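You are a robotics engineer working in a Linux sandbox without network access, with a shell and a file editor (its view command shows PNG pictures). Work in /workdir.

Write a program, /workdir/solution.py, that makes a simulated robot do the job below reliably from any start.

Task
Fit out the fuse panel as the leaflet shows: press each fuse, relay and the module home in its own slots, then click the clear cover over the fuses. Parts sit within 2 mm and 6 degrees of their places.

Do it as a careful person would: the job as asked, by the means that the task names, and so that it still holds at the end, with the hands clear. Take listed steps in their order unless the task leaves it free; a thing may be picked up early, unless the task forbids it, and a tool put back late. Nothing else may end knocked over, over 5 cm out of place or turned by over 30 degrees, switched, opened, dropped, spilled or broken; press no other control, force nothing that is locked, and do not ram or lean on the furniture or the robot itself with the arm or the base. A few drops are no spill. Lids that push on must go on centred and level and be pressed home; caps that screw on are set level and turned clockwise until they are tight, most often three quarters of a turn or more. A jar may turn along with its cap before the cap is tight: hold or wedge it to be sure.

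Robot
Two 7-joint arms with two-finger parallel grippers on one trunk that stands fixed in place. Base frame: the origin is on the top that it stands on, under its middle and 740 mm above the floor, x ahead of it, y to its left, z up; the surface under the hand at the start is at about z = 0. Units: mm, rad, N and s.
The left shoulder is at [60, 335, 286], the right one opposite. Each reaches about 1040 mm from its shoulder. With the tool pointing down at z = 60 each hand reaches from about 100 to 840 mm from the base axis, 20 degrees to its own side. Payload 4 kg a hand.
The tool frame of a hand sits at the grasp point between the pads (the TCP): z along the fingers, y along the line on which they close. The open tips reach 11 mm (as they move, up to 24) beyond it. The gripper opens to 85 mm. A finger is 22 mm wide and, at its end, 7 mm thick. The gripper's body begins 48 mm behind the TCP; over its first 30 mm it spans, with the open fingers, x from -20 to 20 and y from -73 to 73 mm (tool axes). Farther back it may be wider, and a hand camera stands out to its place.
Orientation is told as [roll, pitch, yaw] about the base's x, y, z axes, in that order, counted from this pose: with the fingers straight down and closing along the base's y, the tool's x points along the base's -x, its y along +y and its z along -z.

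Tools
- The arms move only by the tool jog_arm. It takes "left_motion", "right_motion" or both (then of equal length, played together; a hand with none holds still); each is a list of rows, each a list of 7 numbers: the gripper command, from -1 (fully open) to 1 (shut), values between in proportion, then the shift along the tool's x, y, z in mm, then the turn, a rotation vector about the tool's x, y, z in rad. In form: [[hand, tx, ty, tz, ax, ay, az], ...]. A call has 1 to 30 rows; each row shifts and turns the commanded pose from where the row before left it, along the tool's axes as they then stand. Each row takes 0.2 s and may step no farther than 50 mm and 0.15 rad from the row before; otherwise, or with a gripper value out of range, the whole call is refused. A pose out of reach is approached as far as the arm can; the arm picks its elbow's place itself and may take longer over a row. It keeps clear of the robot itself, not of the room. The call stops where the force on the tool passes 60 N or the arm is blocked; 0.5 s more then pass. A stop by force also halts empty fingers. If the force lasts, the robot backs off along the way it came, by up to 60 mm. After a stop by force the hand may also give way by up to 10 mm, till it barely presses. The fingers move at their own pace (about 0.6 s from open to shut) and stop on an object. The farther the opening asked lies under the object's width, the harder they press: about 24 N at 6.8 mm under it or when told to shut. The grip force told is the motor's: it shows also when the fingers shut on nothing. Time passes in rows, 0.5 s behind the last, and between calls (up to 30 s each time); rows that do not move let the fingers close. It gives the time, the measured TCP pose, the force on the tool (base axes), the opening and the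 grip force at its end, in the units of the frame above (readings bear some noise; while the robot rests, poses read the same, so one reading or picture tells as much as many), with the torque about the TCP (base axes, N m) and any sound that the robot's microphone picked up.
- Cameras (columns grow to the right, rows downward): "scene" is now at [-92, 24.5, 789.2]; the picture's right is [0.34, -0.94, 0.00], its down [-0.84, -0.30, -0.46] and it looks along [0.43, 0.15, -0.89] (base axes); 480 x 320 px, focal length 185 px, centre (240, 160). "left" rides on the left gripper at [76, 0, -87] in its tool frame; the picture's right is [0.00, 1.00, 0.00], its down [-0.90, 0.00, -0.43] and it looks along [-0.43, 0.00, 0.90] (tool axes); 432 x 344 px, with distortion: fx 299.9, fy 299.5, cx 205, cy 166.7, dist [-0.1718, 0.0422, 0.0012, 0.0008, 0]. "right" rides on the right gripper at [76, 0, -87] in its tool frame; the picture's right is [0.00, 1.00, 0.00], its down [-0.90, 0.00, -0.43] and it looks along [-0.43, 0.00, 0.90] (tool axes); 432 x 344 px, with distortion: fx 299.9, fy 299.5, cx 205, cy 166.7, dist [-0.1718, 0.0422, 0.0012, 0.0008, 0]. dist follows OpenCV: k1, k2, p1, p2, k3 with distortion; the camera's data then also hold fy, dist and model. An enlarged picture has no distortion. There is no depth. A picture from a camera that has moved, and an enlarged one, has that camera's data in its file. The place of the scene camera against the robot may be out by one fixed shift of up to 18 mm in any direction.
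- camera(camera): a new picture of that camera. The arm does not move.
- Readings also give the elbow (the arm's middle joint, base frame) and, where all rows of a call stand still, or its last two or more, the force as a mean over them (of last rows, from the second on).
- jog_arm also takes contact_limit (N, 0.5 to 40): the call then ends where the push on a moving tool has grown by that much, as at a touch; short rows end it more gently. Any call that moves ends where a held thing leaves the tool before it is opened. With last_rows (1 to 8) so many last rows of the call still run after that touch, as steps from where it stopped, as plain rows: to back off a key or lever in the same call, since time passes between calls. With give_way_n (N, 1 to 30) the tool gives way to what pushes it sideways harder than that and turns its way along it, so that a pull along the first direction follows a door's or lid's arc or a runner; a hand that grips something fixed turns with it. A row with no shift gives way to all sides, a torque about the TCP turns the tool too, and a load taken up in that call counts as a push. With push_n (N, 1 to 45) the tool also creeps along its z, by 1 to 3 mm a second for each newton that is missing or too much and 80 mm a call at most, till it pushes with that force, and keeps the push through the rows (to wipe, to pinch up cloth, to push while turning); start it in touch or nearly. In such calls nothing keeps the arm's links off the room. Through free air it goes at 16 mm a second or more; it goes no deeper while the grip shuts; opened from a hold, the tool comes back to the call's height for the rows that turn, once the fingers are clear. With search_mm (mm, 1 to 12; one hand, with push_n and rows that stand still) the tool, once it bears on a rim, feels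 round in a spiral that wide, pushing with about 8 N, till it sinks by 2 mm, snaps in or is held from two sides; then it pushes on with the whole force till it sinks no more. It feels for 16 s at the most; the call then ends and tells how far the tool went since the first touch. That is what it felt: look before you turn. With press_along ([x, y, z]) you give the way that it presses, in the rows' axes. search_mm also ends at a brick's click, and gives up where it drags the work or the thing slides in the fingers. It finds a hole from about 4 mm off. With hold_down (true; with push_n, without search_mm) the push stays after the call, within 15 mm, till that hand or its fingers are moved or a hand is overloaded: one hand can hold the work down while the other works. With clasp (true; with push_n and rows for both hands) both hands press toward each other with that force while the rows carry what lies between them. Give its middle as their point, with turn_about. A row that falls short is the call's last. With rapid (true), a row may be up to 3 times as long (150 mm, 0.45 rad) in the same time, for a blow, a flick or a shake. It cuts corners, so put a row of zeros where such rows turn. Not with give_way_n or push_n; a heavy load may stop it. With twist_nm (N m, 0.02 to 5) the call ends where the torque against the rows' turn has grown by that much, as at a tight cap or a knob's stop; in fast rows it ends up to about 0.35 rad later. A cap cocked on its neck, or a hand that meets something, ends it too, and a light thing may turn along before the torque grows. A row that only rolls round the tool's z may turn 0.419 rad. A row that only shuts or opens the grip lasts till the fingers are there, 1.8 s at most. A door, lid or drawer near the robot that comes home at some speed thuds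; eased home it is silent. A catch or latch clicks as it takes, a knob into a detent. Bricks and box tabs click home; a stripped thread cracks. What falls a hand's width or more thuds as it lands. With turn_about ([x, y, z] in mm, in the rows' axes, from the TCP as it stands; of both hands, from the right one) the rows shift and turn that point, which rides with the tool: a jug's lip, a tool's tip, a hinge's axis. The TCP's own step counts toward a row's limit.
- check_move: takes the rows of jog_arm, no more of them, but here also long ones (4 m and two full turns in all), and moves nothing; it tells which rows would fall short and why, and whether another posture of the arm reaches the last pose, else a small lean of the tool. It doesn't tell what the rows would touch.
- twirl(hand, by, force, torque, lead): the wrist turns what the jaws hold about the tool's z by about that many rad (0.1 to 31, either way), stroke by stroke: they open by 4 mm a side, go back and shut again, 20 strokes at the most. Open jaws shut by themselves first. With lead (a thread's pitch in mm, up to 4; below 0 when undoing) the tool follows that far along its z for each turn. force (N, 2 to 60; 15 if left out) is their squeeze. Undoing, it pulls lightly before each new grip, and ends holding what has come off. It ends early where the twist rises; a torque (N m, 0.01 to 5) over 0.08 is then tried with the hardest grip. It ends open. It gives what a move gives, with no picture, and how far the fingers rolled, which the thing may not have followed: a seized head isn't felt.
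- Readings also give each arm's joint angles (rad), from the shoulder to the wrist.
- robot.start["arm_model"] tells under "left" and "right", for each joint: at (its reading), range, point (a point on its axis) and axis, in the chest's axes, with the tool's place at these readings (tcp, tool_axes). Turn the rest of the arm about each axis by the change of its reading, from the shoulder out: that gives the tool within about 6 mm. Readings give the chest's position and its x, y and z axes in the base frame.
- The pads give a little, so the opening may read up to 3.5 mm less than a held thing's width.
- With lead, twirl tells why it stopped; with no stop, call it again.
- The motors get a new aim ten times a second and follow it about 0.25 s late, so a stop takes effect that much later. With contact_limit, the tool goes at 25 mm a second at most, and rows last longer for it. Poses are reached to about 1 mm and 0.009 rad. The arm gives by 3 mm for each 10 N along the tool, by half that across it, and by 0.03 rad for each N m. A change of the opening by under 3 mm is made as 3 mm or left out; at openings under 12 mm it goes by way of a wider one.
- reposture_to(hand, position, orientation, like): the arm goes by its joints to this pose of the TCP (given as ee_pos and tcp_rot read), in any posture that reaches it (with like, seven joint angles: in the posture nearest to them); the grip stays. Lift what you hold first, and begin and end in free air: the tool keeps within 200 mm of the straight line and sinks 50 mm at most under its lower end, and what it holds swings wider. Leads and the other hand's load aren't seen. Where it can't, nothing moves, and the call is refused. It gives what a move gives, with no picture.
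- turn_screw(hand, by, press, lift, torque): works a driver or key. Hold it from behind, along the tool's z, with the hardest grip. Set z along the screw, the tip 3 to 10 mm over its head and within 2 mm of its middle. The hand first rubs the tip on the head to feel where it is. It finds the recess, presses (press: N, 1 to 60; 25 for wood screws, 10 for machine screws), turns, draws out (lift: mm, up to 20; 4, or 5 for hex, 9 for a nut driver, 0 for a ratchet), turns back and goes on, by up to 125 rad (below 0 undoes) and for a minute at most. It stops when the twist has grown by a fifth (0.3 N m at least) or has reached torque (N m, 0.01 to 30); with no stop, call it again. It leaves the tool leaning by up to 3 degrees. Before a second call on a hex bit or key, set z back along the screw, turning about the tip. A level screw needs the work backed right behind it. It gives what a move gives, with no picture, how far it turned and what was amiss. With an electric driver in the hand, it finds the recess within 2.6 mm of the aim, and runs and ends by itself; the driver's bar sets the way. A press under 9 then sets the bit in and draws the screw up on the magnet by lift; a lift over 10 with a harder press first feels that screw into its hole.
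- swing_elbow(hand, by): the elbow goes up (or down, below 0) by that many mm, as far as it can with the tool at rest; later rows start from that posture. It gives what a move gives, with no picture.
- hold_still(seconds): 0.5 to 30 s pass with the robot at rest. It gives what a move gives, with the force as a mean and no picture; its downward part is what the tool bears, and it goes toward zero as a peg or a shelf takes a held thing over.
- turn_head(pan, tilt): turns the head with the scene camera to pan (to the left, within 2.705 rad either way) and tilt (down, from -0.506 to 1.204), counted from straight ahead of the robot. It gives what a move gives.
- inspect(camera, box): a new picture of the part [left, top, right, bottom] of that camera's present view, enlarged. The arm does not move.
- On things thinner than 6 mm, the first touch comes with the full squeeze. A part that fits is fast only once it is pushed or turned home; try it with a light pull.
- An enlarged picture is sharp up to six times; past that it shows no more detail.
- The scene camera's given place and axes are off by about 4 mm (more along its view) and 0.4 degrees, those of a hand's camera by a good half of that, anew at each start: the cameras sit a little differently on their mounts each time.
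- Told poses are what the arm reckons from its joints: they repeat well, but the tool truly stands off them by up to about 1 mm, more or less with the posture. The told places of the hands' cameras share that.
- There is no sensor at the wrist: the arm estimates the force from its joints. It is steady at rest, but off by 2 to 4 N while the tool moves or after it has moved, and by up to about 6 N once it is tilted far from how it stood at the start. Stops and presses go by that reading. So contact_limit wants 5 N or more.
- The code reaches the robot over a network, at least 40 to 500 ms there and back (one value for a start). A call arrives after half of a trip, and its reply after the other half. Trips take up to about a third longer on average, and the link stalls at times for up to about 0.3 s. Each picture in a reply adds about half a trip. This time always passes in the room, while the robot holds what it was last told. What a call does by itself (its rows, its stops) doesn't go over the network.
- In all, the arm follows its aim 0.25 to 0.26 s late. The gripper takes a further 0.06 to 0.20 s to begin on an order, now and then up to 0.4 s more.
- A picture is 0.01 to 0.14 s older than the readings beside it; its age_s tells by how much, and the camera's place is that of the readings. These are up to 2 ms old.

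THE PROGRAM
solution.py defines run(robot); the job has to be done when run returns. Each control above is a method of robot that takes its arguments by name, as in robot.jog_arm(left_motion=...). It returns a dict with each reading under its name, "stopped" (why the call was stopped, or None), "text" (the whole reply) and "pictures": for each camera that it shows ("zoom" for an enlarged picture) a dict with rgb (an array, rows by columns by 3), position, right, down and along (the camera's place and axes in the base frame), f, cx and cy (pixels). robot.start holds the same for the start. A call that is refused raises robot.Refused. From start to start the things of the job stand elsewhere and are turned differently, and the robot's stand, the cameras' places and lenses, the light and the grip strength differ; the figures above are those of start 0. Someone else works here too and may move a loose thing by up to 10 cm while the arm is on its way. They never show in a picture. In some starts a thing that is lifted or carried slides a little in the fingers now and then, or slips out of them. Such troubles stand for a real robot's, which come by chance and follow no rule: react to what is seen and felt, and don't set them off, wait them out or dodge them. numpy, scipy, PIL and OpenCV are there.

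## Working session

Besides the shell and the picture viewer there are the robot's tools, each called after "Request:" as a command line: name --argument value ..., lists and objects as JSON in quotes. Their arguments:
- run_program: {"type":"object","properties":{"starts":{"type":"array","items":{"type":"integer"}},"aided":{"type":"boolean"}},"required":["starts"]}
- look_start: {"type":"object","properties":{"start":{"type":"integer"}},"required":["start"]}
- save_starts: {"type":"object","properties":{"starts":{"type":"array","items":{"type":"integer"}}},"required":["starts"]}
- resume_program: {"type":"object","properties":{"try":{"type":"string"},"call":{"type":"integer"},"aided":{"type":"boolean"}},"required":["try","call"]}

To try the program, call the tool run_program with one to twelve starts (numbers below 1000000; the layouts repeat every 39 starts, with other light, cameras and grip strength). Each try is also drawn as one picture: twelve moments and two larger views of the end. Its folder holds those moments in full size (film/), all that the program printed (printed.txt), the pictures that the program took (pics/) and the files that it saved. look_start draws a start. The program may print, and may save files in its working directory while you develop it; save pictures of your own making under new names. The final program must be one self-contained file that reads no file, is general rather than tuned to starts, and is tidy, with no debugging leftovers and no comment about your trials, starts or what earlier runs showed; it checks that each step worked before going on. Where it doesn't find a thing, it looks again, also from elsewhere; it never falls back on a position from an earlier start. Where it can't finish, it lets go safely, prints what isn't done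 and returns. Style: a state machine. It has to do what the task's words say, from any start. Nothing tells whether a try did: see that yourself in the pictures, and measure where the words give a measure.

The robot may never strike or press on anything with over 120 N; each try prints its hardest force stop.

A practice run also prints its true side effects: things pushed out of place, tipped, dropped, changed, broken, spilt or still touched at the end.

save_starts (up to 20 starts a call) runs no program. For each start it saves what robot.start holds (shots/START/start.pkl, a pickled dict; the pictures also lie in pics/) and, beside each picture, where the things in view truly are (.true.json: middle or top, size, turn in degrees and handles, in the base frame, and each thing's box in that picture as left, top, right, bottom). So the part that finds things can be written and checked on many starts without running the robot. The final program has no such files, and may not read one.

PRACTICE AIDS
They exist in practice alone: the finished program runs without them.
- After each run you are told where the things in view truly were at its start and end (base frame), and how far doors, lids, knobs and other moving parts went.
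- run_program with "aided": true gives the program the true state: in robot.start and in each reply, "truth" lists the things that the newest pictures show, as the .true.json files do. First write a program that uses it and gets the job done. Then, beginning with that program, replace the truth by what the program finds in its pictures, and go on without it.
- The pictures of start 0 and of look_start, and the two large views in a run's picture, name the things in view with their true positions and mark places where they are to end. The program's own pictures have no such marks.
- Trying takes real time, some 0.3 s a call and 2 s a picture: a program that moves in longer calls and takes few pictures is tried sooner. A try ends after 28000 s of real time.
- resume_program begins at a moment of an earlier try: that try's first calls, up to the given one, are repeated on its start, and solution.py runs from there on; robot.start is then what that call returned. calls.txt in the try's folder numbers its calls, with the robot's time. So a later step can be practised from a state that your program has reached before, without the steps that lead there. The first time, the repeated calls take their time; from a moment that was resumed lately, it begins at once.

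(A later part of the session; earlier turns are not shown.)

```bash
        for cover in np.arange(kind.plug_cover, 0.6 * kind.plug_cover, -0.2):
            grip = plug_grip(kind, self.held, cover, closing)
            if clearance(hand_shape(round(kind.size[0])), grip, [(giver.shape, np.eye(4))]) > 1.2:
                break
        else:
            raise Setback("too little of the part stands out of the fingers")
        taker.asked_opening = kind.size[0] + 12
        stopped = taker.move(taker.pose @ inverse(between) @ grip, pace=4, contact_limit=8)
        taker.grip(0)
        log("taken", cover, stopped, taker.opening, taker.force, giver.force)
        if not taker.is_holding or not kind.size[0] - 3.5 < taker.opening < kind.size[0] + 2.5:
            raise Setback("the other hand did not shut on the part")
        giver.grip(giver.opening + 14)
        self.holder, self.held = taker, inverse(grip) @ self.held
        giver.asked_opening = min(85, giver.asked_opening + 20)
        giver.move(giver.pose @ shift(z=-32), pace=12)
        return self.measure

    def show(self):
        """Brings a part that is held by its top before the other hand's camera."""
        hand, kind = self.holder, self.kind
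        watcher = self.other(hand)
        post = self.offering_pose(watcher)
        top = apply(post, (-kind.height - 5, 0, 20))
        self.send(hand, frame(top, X, post[:3, 0]) @ shift(z=kind.plug_cover - tip_depth(hand.opening)))
        watcher.asked_opening = 85
        self.send(watcher, post @ shift(z=-90))
        watcher.move(post @ shift(z=-25 - kind.size[0] / 2), pace=20)
        return self.measure

    def measure(self):
        watcher = self.other(self.holder)
        if not self.holder.is_holding:
            raise Setback("the part has left the fingers")
        self.watch_held(watcher, self.holder)
        watcher.move(watcher.pose @ shift(z=-60))
        self.park(watcher)
        return self.plug
E
cat > src/90_plug.py <<'E'

    # ----------------------------------------------------------------------------------------------------- plugging

    def refit_panel(self, hand):
        standing = [(thing.kind.shape, thing.pose) for thing in self.bench.things]
        view = hand.look(self.seat[:3, 3], 45 + 25 * (self.kind is COVER),
                         [*standing, (self.kind.shape, hand.pose @ self.held)])
        fit = refine(PANEL, [view], self.bench.panel, (2, 2, 1, 0.003, 0.003, 0.005), 2.5)
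        note("panel", fit, view, PANEL, self.bench.panel)
        if fit.score < 0.45:
            raise Setback("the panel is not where it was")
        self.bench.panel = fit.pose

    def follow_slide(self):
        """Takes account of any slide of the part in the fingers since it was measured."""
        view = self.own_view()
        fit = self.fit_in_hand([view], self.held_own_view)
        note("own", fit, view, self.kind.shape, self.held_own_view)
        distance, angle = apart(fit.pose, self.held_own_view, self.kind.shape.middle)
        if fit.score < 0.4:
            raise Setback("the part can't be made out in the fingers")
        if distance > 1.2 or angle > 0.035:
            self.held = fit.pose @ inverse(self.held_own_view) @ self.held
            self.held_own_view = fit.pose

    def plug(self):
        """Lines the part up over its seat and pushes it in."""
        hand, kind = self.holder, self.kind
        clear = kind.reach or BLOCK_TOP - PANEL_TOP + FUSE.height
        flips = [turn(Z, angle) for angle in ((0, PI) if kind in (FUSE, COVER) else (0,))]
        flip = min(flips, key=lambda flip: abs(hand.bearings(self.seat @ flip @ inverse(self.held))[3]))

        def tool_at(height):
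            return self.seat @ shift(z=height) @ flip @ inverse(self.held)

        self.plug_tries += 1
        self.send(hand, tool_at(clear + 25))
        for gap in (9, 2.5):
            self.follow_slide()
            self.refit_panel(hand)
            if hand.move(tool_at(clear + gap), pace=5, contact_limit=8):
                raise Setback("something is in the way over the seat")
        grip_depth = apply(inverse(self.held), Z * tip_depth(hand.opening))[2]
        if grip_depth > kind.height - 2.5 or self.held[2, 2] > -0.92 or clearance(
                hand.shape, tool_at(1), self.bench.low_obstacles(self.seat[:3, 3])) < 0:
            raise Setback("the part sits badly in the fingers")
        hand.picture(apply(self.held, kind.centre), kind.radius)
        log("off", vec(inverse(flip) @ inverse(self.seat) @ hand.pose @ self.held), kind.height - grip_depth)
        hand.heard = []
        hand.press(tool_at(0), kind.stall, (17, 21, 25))
        if not hand.snapped and not self.stands_in_seat():
            hand.move(shift(z=clear + 10) @ hand.pose, pace=5)
            if self.plug_tries > 2 or not hand.is_holding:
                raise Setback("the part does not go into its slots")
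            return self.show
        hand.grip(max(13, hand.opening + 5))
        hand.move(hand.pose @ shift(z=-kind.height - 6), pace=8)
        return self.press_home

    def stands_in_seat(self):
        """Whether the held part has gone so far into its slots that it will stay there by itself."""
        hand, kind = self.holder, self.kind
        view = self.own_view().moved(inverse(self.seat) @ hand.pose, [(PANEL, pose(-np.array(self.step.seat)))])
        now = inverse(self.seat) @ hand.pose @ self.held
        heading = turn(Z, round(heading_of(now[:3, 0]) / PI) * PI)
        fits = [refine(kind.shape, [view], shift(z=height) @ heading, (0.3, 0.3, 2, 0.02, 0.02, 0.01), 1.5)
                for height in np.arange(0, 13, 2.0)]
        fit = max(fits, key=lambda fit: fit.score)
        note("stands", fit, view, kind.shape)
        return fit.score > 0.5 and fit.pose[2, 3] < (3.0 if kind is FUSE else kind.stall + 2)

    def press_home(self):
        """Presses on the part's top with shut fingers and feels whether it is all the way down."""
        hand, kind = self.holder, self.kind
        self.last_seen = self.seat[:3, 3]
        top = pointing_down(apply(self.seat, Z * (kind.height + tip_depth(0) - 0.8)), heading_of(hand.pose[:3, 0]))
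        hand.move(shift(z=kind.stall + 6) @ top)
        hand.grip(0)
        hand.move(shift(z=-4) @ top, pace=2, contact_limit=5)
        height = hand.pose[2, 3] - top[2, 3]
        log("touch", height, hand.heard)
        if height > -2.5:
            hand.press(top, max(height, 0), (25, 32, 40))
            height = hand.pose[2, 3] - top[2, 3]
        hand.move(shift(z=30) @ top)
        log("pressed", height, hand.heard)
        if abs(height) > (2.5 if hand.snapped else 1.0):
            raise Setback("the part is not home")
        self.bench.fitted.append(self.step)
        return self.choose

    # ------------------------------------------------------------------------------------------- when things go wrong

    def recover(self):
        """Frees the hands; lays a held part down, and has a part that was lost or missed looked for anew."""
        if self.bench.panel is None or self.step is None:
            return self.survey if self.bench.panel is not None else self.prepare
        keeper = self.holder if self.holder and self.thing is None and self.holder.is_holding else None
        if self.holder and not keeper and self.thing is None and self.holder.asked_opening == 0:
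            self.last_seen = self.holder.pose[:3, 3]
        for hand in self.hands:
            if hand is not keeper and not hand.is_at(hand.rest):
                hand.grip(max(hand.asked_opening, hand.opening + 6))
                hand.move(hand.pose @ shift(z=-45), pace=10)
        if self.thing in self.bench.loose:
            self.bench.loose.remove(self.thing)
        self.thing, self.holder = None, keeper
        if keeper:
            keeper.move(shift(z=25) @ keeper.pose, pace=10)
            return self.put_down
        return self.choose

    def finish(self):
        """Lets go, takes the hands away and tells what is left undone."""
        for hand in self.hands:
            try:
                if hand.is_holding:
                    hand.move(shift(z=-hand.pose[2, 3]) @ hand.pose, pace=3, contact_limit=6)
                    hand.grip(hand.opening + 12)
                    hand.move(hand.pose @ shift(z=-45), pace=10)
                self.park(hand)
            except (Setback, self.robot.Refused) as setback:
                print(f"the {hand.name} hand could not be parked: {setback}")
        undone = [step.name for step in LEAFLET if step not in self.bench.fitted]
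        print("Not done: " + ", ".join(undone) if undone else "The fuse panel is fitted out.")
        log("END", undone, self.readings["time_s"])


def run(robot):
    Job(robot).run()


NAMES = {FUSE: "fuse", RELAY: "relay", FLASHER: "flasher", MODULE: "module", COVER: "cover"}
E
./build.sh
cat > solution.py <<'E'
import sys,os; sys.path.insert(0,'/workdir')
import core,devlog
def run(robot): core.run(devlog.Wrap(robot))
E
cp solution.py dev_main.py
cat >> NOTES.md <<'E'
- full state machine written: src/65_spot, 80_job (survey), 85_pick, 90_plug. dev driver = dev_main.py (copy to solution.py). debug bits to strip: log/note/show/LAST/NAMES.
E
cat > t7.py <<'E'
from vis import *
import time
for s in range(20):
    st=pickle.load(open(f'shots/{s}/start.pkl','rb')); p=st['pictures']['scene']
    print(s,[tuple(x[:2].astype(int).tolist()) for x in panel_places(View(p,told(p)))[:3]],end='; ')
print()
for s in (1,4,11,14,19):
    D=pickle.load(open(f'runs/018_start{s}/data.pkl','rb')); p=D['scene']; spread=(30,30,3,.005,.005,.1)
    pl=panel_places(View(p,told(p)))[0]; v=View(D['zp'],told(D['zp'])); t=time.time()
    f=search(PANEL,[v],[pose(pl)@turn(Z,a) for a in(0,.1,-.1)],45,spread)[0]
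    v=View(D['zl'],told(D['zl'])); g=search(SHEET,[v],[f.pose@shift(245,y)@turn(Z,a) for y in(-90,0,90) for a in(0,.1,-.1)],70,spread)[0]
    T=D['truth']['fuse panel leaflet']; sheet=pose([*T['centre'][:2],0])@turn(Z,np.radians(T['yaw']+90))@shift(-96)
    print(s,round(f.score,2),vec(pose(-D['panel'])@f.pose),round(g.score,2),vec(inverse(sheet)@g.pose),round(time.time()-t,1))
E
python t7.py
```

```text
0 [(252, 132), (132, -522), (342, 720)]; 1 [(276, 126), (168, 474), (234, -618)]; 2 [(276, 342), (162, 498), (258, -42)]; 3 [(270, 336), (150, 498), (468, 186)]; 4 [(228, 96), (174, 498), (156, -468)]; 5 [(234, 78), (168, 486), (150, -480)]; 6 [(270, 318), (156, 480), (222, -588)]; 7 [(216, -198), (144, -480), (462, 684)]; 8 [(276, 132), (174, 498), (132, -462)]; 9 [(270, 132), (144, 504), (390, 720)]; 10 [(276, 138), (150, 522), (426, -720)]; 11 [(276, 318), (150, 480), (336, -318)]; 12 [(216, 180), (144, 510), (216, -588)]; 13 [(282, 330), (162, 498), (312, -336)]; 14 [(270, 132), (156, 498), (132, -474)]; 15 [(282, 132), (174, 498), (126, -468)]; 16 [(276, 234), (162, 492), (234, -588)]; 17 [(264, 132), (150, 504), (126, -480)]; 18 [(276, 132), (162, -504), (138, 504)]; 19 [(252, 126), (114, -474), (144, 492)]; 
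1 0.83 [  8.62 -11.1   -8.61  -0.07   0.14  -0.17] 0.76 [  8.32 -11.43  -3.36  -0.49   0.53  -0.3 ] 0.1
4 0.87 [ 9.45  7.11 -5.42 -0.07  0.01  0.14] 0.75 [ 9.8   7.79 -1.17 -0.6   0.43 -0.22] 0.1
11 0.75 [  5.59 -10.72  -4.46  -0.23   0.08   0.26] 0.76 [  3.06 -13.49  -0.21  -0.32   0.39   0.69] 0.1
14 0.82 [ 4.24 -0.15 -5.22 -0.1   0.17  0.11] 0.76 [ 2.14  1.4  -0.07 -0.54  0.55 -0.43] 0.1
19 0.88 [-14.    -2.19  -9.44  -0.04   0.27   0.17] 0.75 [-14.34  -1.2   -6.3   -0.48   0.65   0.13] 0.1
```

```bash
cd /workdir && cat build.sh && cat dev_main.py && cat devlog.py && wc -l src/*.py
```

```text
#!/bin/bash
cd /workdir; cat src/*.py > core.py
import sys,os; sys.path.insert(0,'/workdir')
import core,devlog
def run(robot): core.run(devlog.Wrap(robot))
"""dev logging: Wrap(robot), note(), log()"""
import core,pickle,numpy as np,cv2,time,traceback
from vis import overlay,mont,vec
class Wrap:
    def __init__(s,r): s.r=r; s.start=r.start; s.Refused=r.Refused; s.n=0; s.last=None; s.truth={}; s.see(r.start); ROB.append(s)
    def see(s,r):
        for t in r.get('truth') or []:
            k=t['name']
            if k=='black relay':
                o=[n for n in s.truth if n.startswith(k)]
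                near=[n for n in o if np.hypot(*np.subtract(s.truth[n]['centre'],t['centre'])[:2])<20]
                k=near[0] if near else k+str(len(o))
            s.truth[k]=t
    def __getattr__(s,k):
        f=getattr(s.r,k)
        def g(**kw):
            r=f(**kw); s.n+=1; s.last=r
            if r['pictures']: s.see(r)
            if k=='jog_arm':
                t=r['text']; extra=[l for l in t.split('\n') if not l.startswith(('left','right','time_s','chest','head'))]
                if extra: log('   >',' | '.join(extra)[:260])
            return r
        return g
SH=[]; ROB=[]; LOG=open('log.txt','w'); VIEWS=[]
def log(*a):
    a=[round(float(x),2) if isinstance(x,(float,np.floating)) else x for x in a]
    print(f'[{ROB[0].n}]' if ROB else '',*a,file=LOG,flush=True)
def note(text,fit,view,shape,ref=None):
    log(text,f'#{len(SH)} s={fit.score:.2f} k={fit.key_score:.2f}',vec(fit.pose) if ref is None else vec(core.inverse(ref)@fit.pose))
    SH.append(overlay(view,[(shape,fit.pose)],1.0,f'{len(SH)} {text} {fit.score:.2f}'))
    cv2.imwrite(f'n{len(SH)-1:03d}.jpg',SH[-1],[1,88])
def show(view,items,text=''):
    SH.append(overlay(view,items,1.0,f'{len(SH)} {text}')); cv2.imwrite(f'n{len(SH)-1:03d}.jpg',SH[-1],[1,88])
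core.log,core.note,core.vec,core.show=log,note,vec,show
   86 src/10_math.py
  113 src/20_shape.py
  182 src/30_fit.py
  180 src/40_models.py
  218 src/50_hand.py
   80 src/60_bench.py
   99 src/65_spot.py
  101 src/70_grasp.py
  217 src/80_job.py
  216 src/85_pick.py
  133 src/90_plug.py
 1625 total
```

```bash
cd /workdir && cat src/10_math.py src/20_shape.py src/30_fit.py
```

```text
"""Fits out the fuse panel.

The parts lie on their sides. One hand picks a part up from above and offers it to the other, which takes it by its
top, plugs it in and presses it home. Every pose comes from fitting a solid model of the thing to picture edges.
Poses are 4 x 4 matrices; lengths are in mm, angles in rad.
"""
import collections
import copy
import functools
import itertools
import re

import cv2
import numpy as np
from scipy.spatial.transform import Rotation

PI = np.pi
X, Y, Z = np.eye(3)


# ---------------------------------------------------------------------------------------------------------- poses

def pose(place=(0, 0, 0), axes=None):
    matrix = np.eye(4)
    matrix[:3, 3] = place
    if axes is not None:
        matrix[:3, :3] = axes
    return matrix


def shift(x=0.0, y=0.0, z=0.0):
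    return pose((x, y, z))


def turn(axis, angle):
    return pose(axes=Rotation.from_rotvec(np.asarray(axis, float) * angle).as_matrix())


def frame(place, x_axis, z_axis):
    """The pose with this z axis whose x axis comes nearest to the given one."""
    z_axis = unit(z_axis)
    y_axis = unit(np.cross(z_axis, x_axis))
    return pose(place, np.column_stack([np.cross(y_axis, z_axis), y_axis, z_axis]))


def pointing_down(place, heading):
    """The pose of a tool that points down, with its x axis (the camera's side) toward the heading."""
    return frame(place, toward(heading), -Z)


def toward(heading):
    return np.array([np.cos(heading), np.sin(heading), 0.0])


def heading_of(vector):
    return np.arctan2(vector[1], vector[0])


def inverse(matrix):
    return pose(-matrix[:3, :3].T @ matrix[:3, 3], matrix[:3, :3].T)


def apply(matrix, points):
    return np.asarray(points, float) @ matrix[:3, :3].T + matrix[:3, 3]


def rotvec(axes):
    return Rotation.from_matrix(axes[:3, :3]).as_rotvec()


def length(vectors):
    return np.linalg.norm(vectors, axis=-1)


def unit(vectors):
    vectors = np.asarray(vectors, float)
    return vectors / np.maximum(length(vectors), 1e-9)[..., None]


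def wrap(angle):
    return (angle + PI) % (2 * PI) - PI


def apart(a, b, point=(0, 0, 0)):
    """How far a point of a body lies apart in two poses, and the angle between them."""
    return length(apply(a, point) - apply(b, point)), length(rotvec(a[:3, :3].T @ b[:3, :3]))


# --------------------------------------------------------------------------------------------------- solid models

class Shape:
    """Convex solids and flat marks, with sample points along all their edges. `rolling` tells how freely a round
    thing may be turned about its z axis."""

    def __init__(self, spacing, rolling=0.0):
        self.spacing, self.rolling = spacing, rolling
        self.samples = np.zeros((0, 16))
        self.planes = np.zeros((0, 4))
        self.first_plane = []
        self.corners = np.zeros((0, 3))

    def edge(self, a, b, normal_a, normal_b, radius=0.0, smooth=False, weight=1.0, key=False):
        span = length(b - a)
        count = max(1, int((span - 2 * radius) / self.spacing + 0.51))
        along = radius + (np.arange(count) + 0.5) / count * (span - 2 * radius)
        weight *= min(1.0, span / self.spacing)
        rest = np.r_[(b - a) / span, normal_a, normal_b, radius, smooth, weight, key]
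        rows = np.column_stack([a + along[:, None] * (b - a) / span, np.tile(rest, (count, 1))])
        self.samples = np.vstack([self.samples, rows])

    def solid(self, low, high, smooth=False, **style):
        """The hull of two matching rings of corners; a smooth one shows its side edges only as an outline."""
        low, high = np.asarray(low, float), np.asarray(high, float)
        middle = (low.mean(0) + high.mean(0)) / 2
        lid = np.cross(low[1] - low[0], low[2] - low[1])
        normals = unit(np.vstack([np.cross(np.roll(low, -1, 0) - low, high - low), lid, lid]))
        anchors = np.vstack([low, low[0], high[0]])
        normals *= np.sign(((anchors - middle) * normals).sum(1))[:, None]
        self.first_plane.append(len(self.planes))
        self.planes = np.vstack([self.planes, np.column_stack([normals, (anchors * normals).sum(1)])])
        if style.get("weight", 1) > 0:
            self.corners = np.vstack([self.corners, low, high])
        for i in range(len(low)):
            j = (i + 1) % len(low)
            self.edge(low[i], low[j], normals[i], normals[-2], **style)
            self.edge(high[i], high[j], normals[i], normals[-1], **style)
            self.edge(low[j], high[j], normals[i], normals[j], smooth=smooth, **style)
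        return self

    def box(self, size_x, size_y, bottom, top, x=0.0, y=0.0, **style):
        return self.solid(rectangle(size_x, size_y, bottom, x, y), rectangle(size_x, size_y, top, x, y), **style)

    def cone(self, low_radius, high_radius, bottom, top, x=0.0, y=0.0, **style):
        angles = np.arange(28) * 2 * PI / 28
        ring = np.column_stack([np.cos(angles), np.sin(angles), 0 * angles])
        return self.solid(ring * low_radius + (x, y, bottom), ring * high_radius + (x, y, top), smooth=True, **style)

    def blade(self, x, y, across, width, reach, thickness, bevel):
        """A flat contact that points down from z = 0 and is wide along `across`."""
        half = width / 2
        outline = [(-half, 0), (-half, bevel - reach), (bevel - half, -reach),
                   (half - bevel, -reach), (half, bevel - reach), (half, 0)]
        ring = np.array([(x, y, 0) + across * side + Z * depth for side, depth in outline])
        offset = np.cross(across, Z) * thickness / 2
        return self.solid(ring - offset, ring + offset, key=True)

    def mark(self, size_x, size_y, z, x=0.0, y=0.0, **style):
        ring = rectangle(size_x, size_y, z, x, y)
        for i in range(4):
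            self.edge(ring[i - 1], ring[i], Z, Z, **style)
        return self

    @property
    def middle(self):
        return (self.corners.min(0) + self.corners.max(0)) / 2

    def hides(self, points, eye, margin=0.0):
        """Which points are hidden from the eye by the solids, grown by the margin."""
        slope = unit(eye - points) @ self.planes[:, :3].T
        slope[np.abs(slope) < 1e-9] = 1e-9
        reach = (self.planes[:, 3] + margin - 0.02 - points @ self.planes[:, :3].T) / slope
        enter = np.maximum.reduceat(np.where(slope < 0, reach, 0), self.first_plane, axis=1)
        leave = np.minimum.reduceat(np.where(slope > 0, reach, 1e6), self.first_plane, axis=1)
        return (leave - np.maximum(enter, 0) > 0.01).any(1)

    def clearance(self, points):
        """About how far each point lies outside the solids (below 0: inside)."""
        heights = points @ self.planes[:, :3].T - self.planes[:, 3]
        return np.maximum.reduceat(heights, self.first_plane, axis=1).min(1)

    def seen_from(self, eye):
        """Points, directions, weights and key flags of the edge samples that show from the eye."""
        rows = self.samples[(self.samples[:, 14] > 0)]
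        sight = eye - rows[:, :3]
        faces = ((sight * rows[:, 6:9]).sum(1) > 0).astype(int) + ((sight * rows[:, 9:12]).sum(1) > 0)
        keep = (faces == 1) | ((faces == 2) & (rows[:, 13] == 0))
        keep[keep] = ~self.hides(rows[keep, :3], eye)
        rows, sight, outline = rows[keep], sight[keep], faces[keep] == 1
        outward = rows[:, 6:9] + rows[:, 9:12]
        bend = (rows[:, 6:9] * rows[:, 9:12]).sum(1, keepdims=True)
        sideways = unit(np.cross(rows[:, 3:6], sight))
        sideways *= np.sign((sideways * outward).sum(1))[:, None]
        bulge = np.where(outline[:, None], sideways, unit(outward)) - outward / (1 + bend)
        crease = np.where(outline | (bend[:, 0] > 0.999), 1.0, 0.35)
        return rows[:, :3] + rows[:, 12:13] * bulge, rows[:, 3:6], rows[:, 14] * crease, rows[:, 15] > 0


def clearance(shape, where, others):
    """About the least distance from a shape to any of the others, given as pairs of shape and pose."""
    least = 1e3
    for other, there in others:
        across = inverse(there) @ where
        least = min(least, other.clearance(apply(across, shape.samples[:, :3])).min(),
                    shape.clearance(apply(inverse(across), other.samples[:, :3])).min())
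    return least


def rectangle(size_x, size_y, z, x=0.0, y=0.0):
    return np.array([(x + i * size_x / 2, y + j * size_y / 2, z) for i, j in ((-1, -1), (1, -1), (1, 1), (-1, 1))])


# --------------------------------------------------------------------------------------- fitting models to pictures

class View:
    """An undistorted picture with its camera's pose and the things known to stand in front of it."""

    def __init__(self, picture, camera, blockers=()):
        self.rgb = np.ascontiguousarray(picture["rgb"])
        self.focal = picture["f"]
        self.centre = np.array([picture["cx"], picture["cy"]]) - 0.5
        self.camera = camera
        self.blockers = list(blockers)
        self.size = np.array(self.rgb.shape[1::-1])
        red, green, blue = np.moveaxis(np.log(self.rgb.astype(np.float32) + 18), 2, 0)
        self.tones = np.dstack([(red + green + blue) / 3, 1.2 * (red - green), 1.2 * (blue - (red + green) / 2)])
        self.blurs = {}

    @property
    def eye(self):
        return self.camera[:3, 3]

    def moved(self, by, blockers=()):
        """The same view told in another frame, with further blockers given in that frame."""
        view = copy.copy(self)
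        view.camera = by @ self.camera
        view.blockers = [(shape, by @ where) for shape, where in self.blockers] + list(blockers)
        return view

    def blurred(self, sigma):
        if sigma not in self.blurs:
            self.blurs[sigma] = cv2.GaussianBlur(self.tones, (0, 0), sigma)
        return self.blurs[sigma]

    def project(self, points):
        local = (np.asarray(points, float) - self.eye) @ self.camera[:3, :3]
        return self.centre + self.focal * local[..., :2] / np.maximum(local[..., 2:], 1)

    def pixel_size(self, points):
        return (points - self.eye) @ self.camera[:3, 2] / self.focal

    def on_level(self, pixels, height):
        """Where the rays through these pixels meet a horizontal plane."""
        slopes = (np.asarray(pixels, float) - self.centre) / self.focal
        rays = np.concatenate([slopes, np.ones_like(slopes[..., :1])], -1) @ self.camera[:3, :3].T
        return self.eye + rays * (height - self.eye[2]) / np.minimum(rays[..., 2:], -1e-3)

    def shows(self, points, border=3):
        pixels = self.project(points)
        clear = ((pixels > border) & (pixels < self.size - 1 - border)).all(1)
        for shape, where in self.blockers:
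            back = inverse(where)
            clear &= ~shape.hides(apply(back, points), apply(back, self.eye), 0.8)
        return clear

    def edges_of(self, shape, where):
        """Points, pixels, pixel normals, weights and key flags of a model's visible edge samples."""
        points, along, weights, keys = shape.seen_from(apply(inverse(where), self.eye))
        points = apply(where, points)
        clear = self.shows(points)
        points, along = points[clear], along[clear] @ where[:3, :3].T
        pixels = self.project(points)
        run = self.project(points + 0.1 * along) - pixels
        weights = weights[clear] * np.minimum(1, length(run) * 10 * self.pixel_size(points))
        return points, pixels, unit(run[:, ::-1] * (1, -1)), weights, keys[clear]

    def find_edges(self, pixels, normals, reach):
        """For each sample the offset along its normal to the likeliest edge within reach, and its strength (0 to 1)."""
        sigma = 1.2 if reach < 9 else 2.0
        steps = np.arange(-int(reach) - 3, int(reach) + 4)
        across = pixels[:, None] + steps[:, None] * normals[:, None]
        along = normals[:, None, ::-1] * (1, -1)
        lanes = [cv2.remap(self.blurred(sigma), (across + along * side).astype(np.float32), None, cv2.INTER_LINEAR,
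                           borderMode=cv2.BORDER_REPLICATE) for side in (-2, 0, 2)]
        profile = sum(lanes) / 3
        slope = length(profile[:, 2:] - profile[:, :-2])
        skew = length(lanes[2] - lanes[0])[:, 2:-2] / 2
        before, peak, after = slope[:, :-2], slope[:, 1:-1], slope[:, 2:]
        height = np.maximum(peak - 0.7 * skew, 0) * sigma / 1.2
        strength = height ** 2 / (height ** 2 + 0.035 ** 2) * ((peak >= before) & (peak > after))
        merit = strength * (height + 1e-6) ** 0.25 * np.exp(-0.5 * (steps[2:-2] / (0.6 * reach)) ** 2)
        best = np.arange(len(pixels)), merit.argmax(1)
        curve = np.maximum(2 * peak[best] - before[best] - after[best], 1e-6)
        return steps[2:-2][best[1]] + np.clip((after[best] - before[best]) / (2 * curve), -0.5, 0.5), strength[best]


class Fit:
    """A fitted pose, with the share of all edges, and of the contacts' edges, that the pictures bear out."""

    def __init__(self, shape, views, where):
        self.pose = where
        hits, weights, keys = [np.zeros(0)], [np.zeros(0)], [np.zeros(0, bool)]
        for view in views:
            points, pixels, normals, weight, key = view.edges_of(shape, where)
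            if len(points):
                slack = max(1.0, 0.22 / view.pixel_size(points).mean())
                offsets, strengths = view.find_edges(pixels, normals, 2 * slack)
                hits.append(strengths * np.exp(-0.5 * (offsets / slack) ** 2))
                weights.append(weight)
                keys.append(key)
        hits, weights, keys = np.concatenate(hits), np.concatenate(weights), np.concatenate(keys)
        self.score = hits @ weights / (weights.sum() + 3)
        self.key_score = hits[keys] @ weights[keys] / (weights[keys].sum() + 1)
        self.merit = self.score + 0.5 * self.key_score


def refine(shape, views, guess, spread, reach=2.0, prior=None):
    """Pulls a model onto the edges within `reach` mm. `spread` tells how far it may stray from the prior pose:
    three shifts and three turns, along the axes of the views' frame."""
    prior = guess if prior is None else prior
    leeway = np.diag(np.asarray(spread, float) ** 2)
    leeway[3:, 3:] += shape.rolling ** 2 * np.outer(guess[:3, 2], guess[:3, 2])
    where, stiffness = guess, np.linalg.inv(leeway)
    for span in (reach, reach, reach / 2, reach / 4, 0.0):
        matches = []
        for view in views:
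            points, pixels, normals, weights, _ = view.edges_of(shape, where)
            if len(points) < 4:
                continue
            size = view.pixel_size(points).mean()
            pixel_span = max(span / size, 0.35 / size, 2.5)
            offsets, strengths = view.find_edges(pixels, normals, pixel_span)
            targets = pixels + offsets[:, None] * normals
            planes = np.column_stack([normals, -((targets - view.centre) * normals).sum(1) / view.focal])
            weights = weights * strengths * min(1, 40 / weights.sum()) / max(0.1, 0.5 * size) ** 2
            matches.append((apply(inverse(where), points), unit(planes) @ view.camera[:3, :3].T,
                            np.tile(view.eye, (len(points), 1)), weights, np.full(len(points), pixel_span * size)))
        if not matches:
            break
        local, planes, eyes, weights, spans = (np.concatenate(column) for column in zip(*matches))
        for tightness in (0.6, 0.4, 0.3):
            points, pivot = apply(where, local), apply(where, shape.middle)
            misses = ((points - eyes) * planes).sum(1)
            trust = weights / (1 + (misses / (tightness * spans)) ** 2) ** 2
            slopes = np.hstack([planes, np.cross(points - pivot, planes)])
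            strayed = np.r_[pivot - apply(prior, shape.middle), rotvec(where[:3, :3] @ prior[:3, :3].T)]
            step = -np.linalg.solve(slopes.T * trust @ slopes + stiffness,
                                    slopes.T @ (trust * misses) + stiffness @ strayed)
            where = pose(pivot + step[:3]) @ turn(step[3:], 1) @ pose(-pivot) @ where
    return Fit(shape, views, where)


def edge_maps(view, shrink, border):
    """Edge strength in eight directions, on a smaller copy of the picture with an empty border."""
    small = cv2.resize(view.blurred(1.2), None, fx=shrink, fy=shrink, interpolation=cv2.INTER_AREA)
    by_x, by_y = (cv2.Sobel(small, cv2.CV_32F, i, 1 - i) / 8 for i in (1, 0))
    xx, xy, yy = (by_x * by_x).sum(2), (by_x * by_y).sum(2), (by_y * by_y).sum(2)
    maps = []
    for angle in np.arange(8) * PI / 8:
        across = np.maximum(xx * np.cos(angle) ** 2 + xy * np.sin(2 * angle) + yy * np.sin(angle) ** 2, 0)
        height = np.maximum(np.sqrt(across) - 1.3 * np.sqrt(np.maximum(xx + yy - across, 0)), 0)
        strength = cv2.GaussianBlur((height / (height + 0.035)).astype(np.float32), (0, 0), 0.9)
        maps.append(np.pad(strength, border))
    return np.array(maps)


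def search(shape, views, guesses, radius, spread, slide=Z, keep=6):
    """Slides each guessed pose by up to `radius` across the plane normal to `slide`, and refines the best ones."""
    view, grain = views[0], length(np.ptp(shape.corners, axis=0)) / 70
    size = view.pixel_size(apply(guesses[0], shape.middle))
    shrink = min(1.0, size / grain)
    border = int(radius * shrink / size) + 2
    maps = edge_maps(view, shrink, border)
    moves = np.array([move for move in itertools.product(range(1 - border, border), repeat=2)
                      if np.hypot(*move) < border])
    ranked = []
    for guess in guesses:
        _, pixels, normals, weights, _ = view.edges_of(shape, guess)
        if weights.sum() < 8:
            continue
        cells = np.round((pixels + 0.5) * shrink - 0.5).astype(int) + border
        sectors = np.round(np.arctan2(normals[:, 1], normals[:, 0]) * 8 / PI).astype(int) % 8
        index = (sectors * maps.shape[1] + cells[:, 1]) * maps.shape[2] + cells[:, 0]
        scores = weights @ maps.take(index[:, None] + moves @ (1, maps.shape[2]), mode="clip") / weights.sum()
        middle = apply(guess, shape.middle)
        ray = view.camera[:3, :3] @ np.r_[(view.project(middle) + moves[scores.argmax()] / shrink - view.centre)
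                                          / view.focal, 1]
        landed = view.eye + ray * ((middle - view.eye) @ slide) / (ray @ slide)
        ranked.append((scores.max(), pose(landed - middle) @ guess))
    ranked.sort(key=lambda entry: -entry[0])
    fits = [refine(shape, views, guess, spread, 3 * grain) for _, guess in ranked[:keep]]
    return sorted(fits, key=lambda fit: -fit.merit) or [Fit(shape, [], guesses[0])]
```

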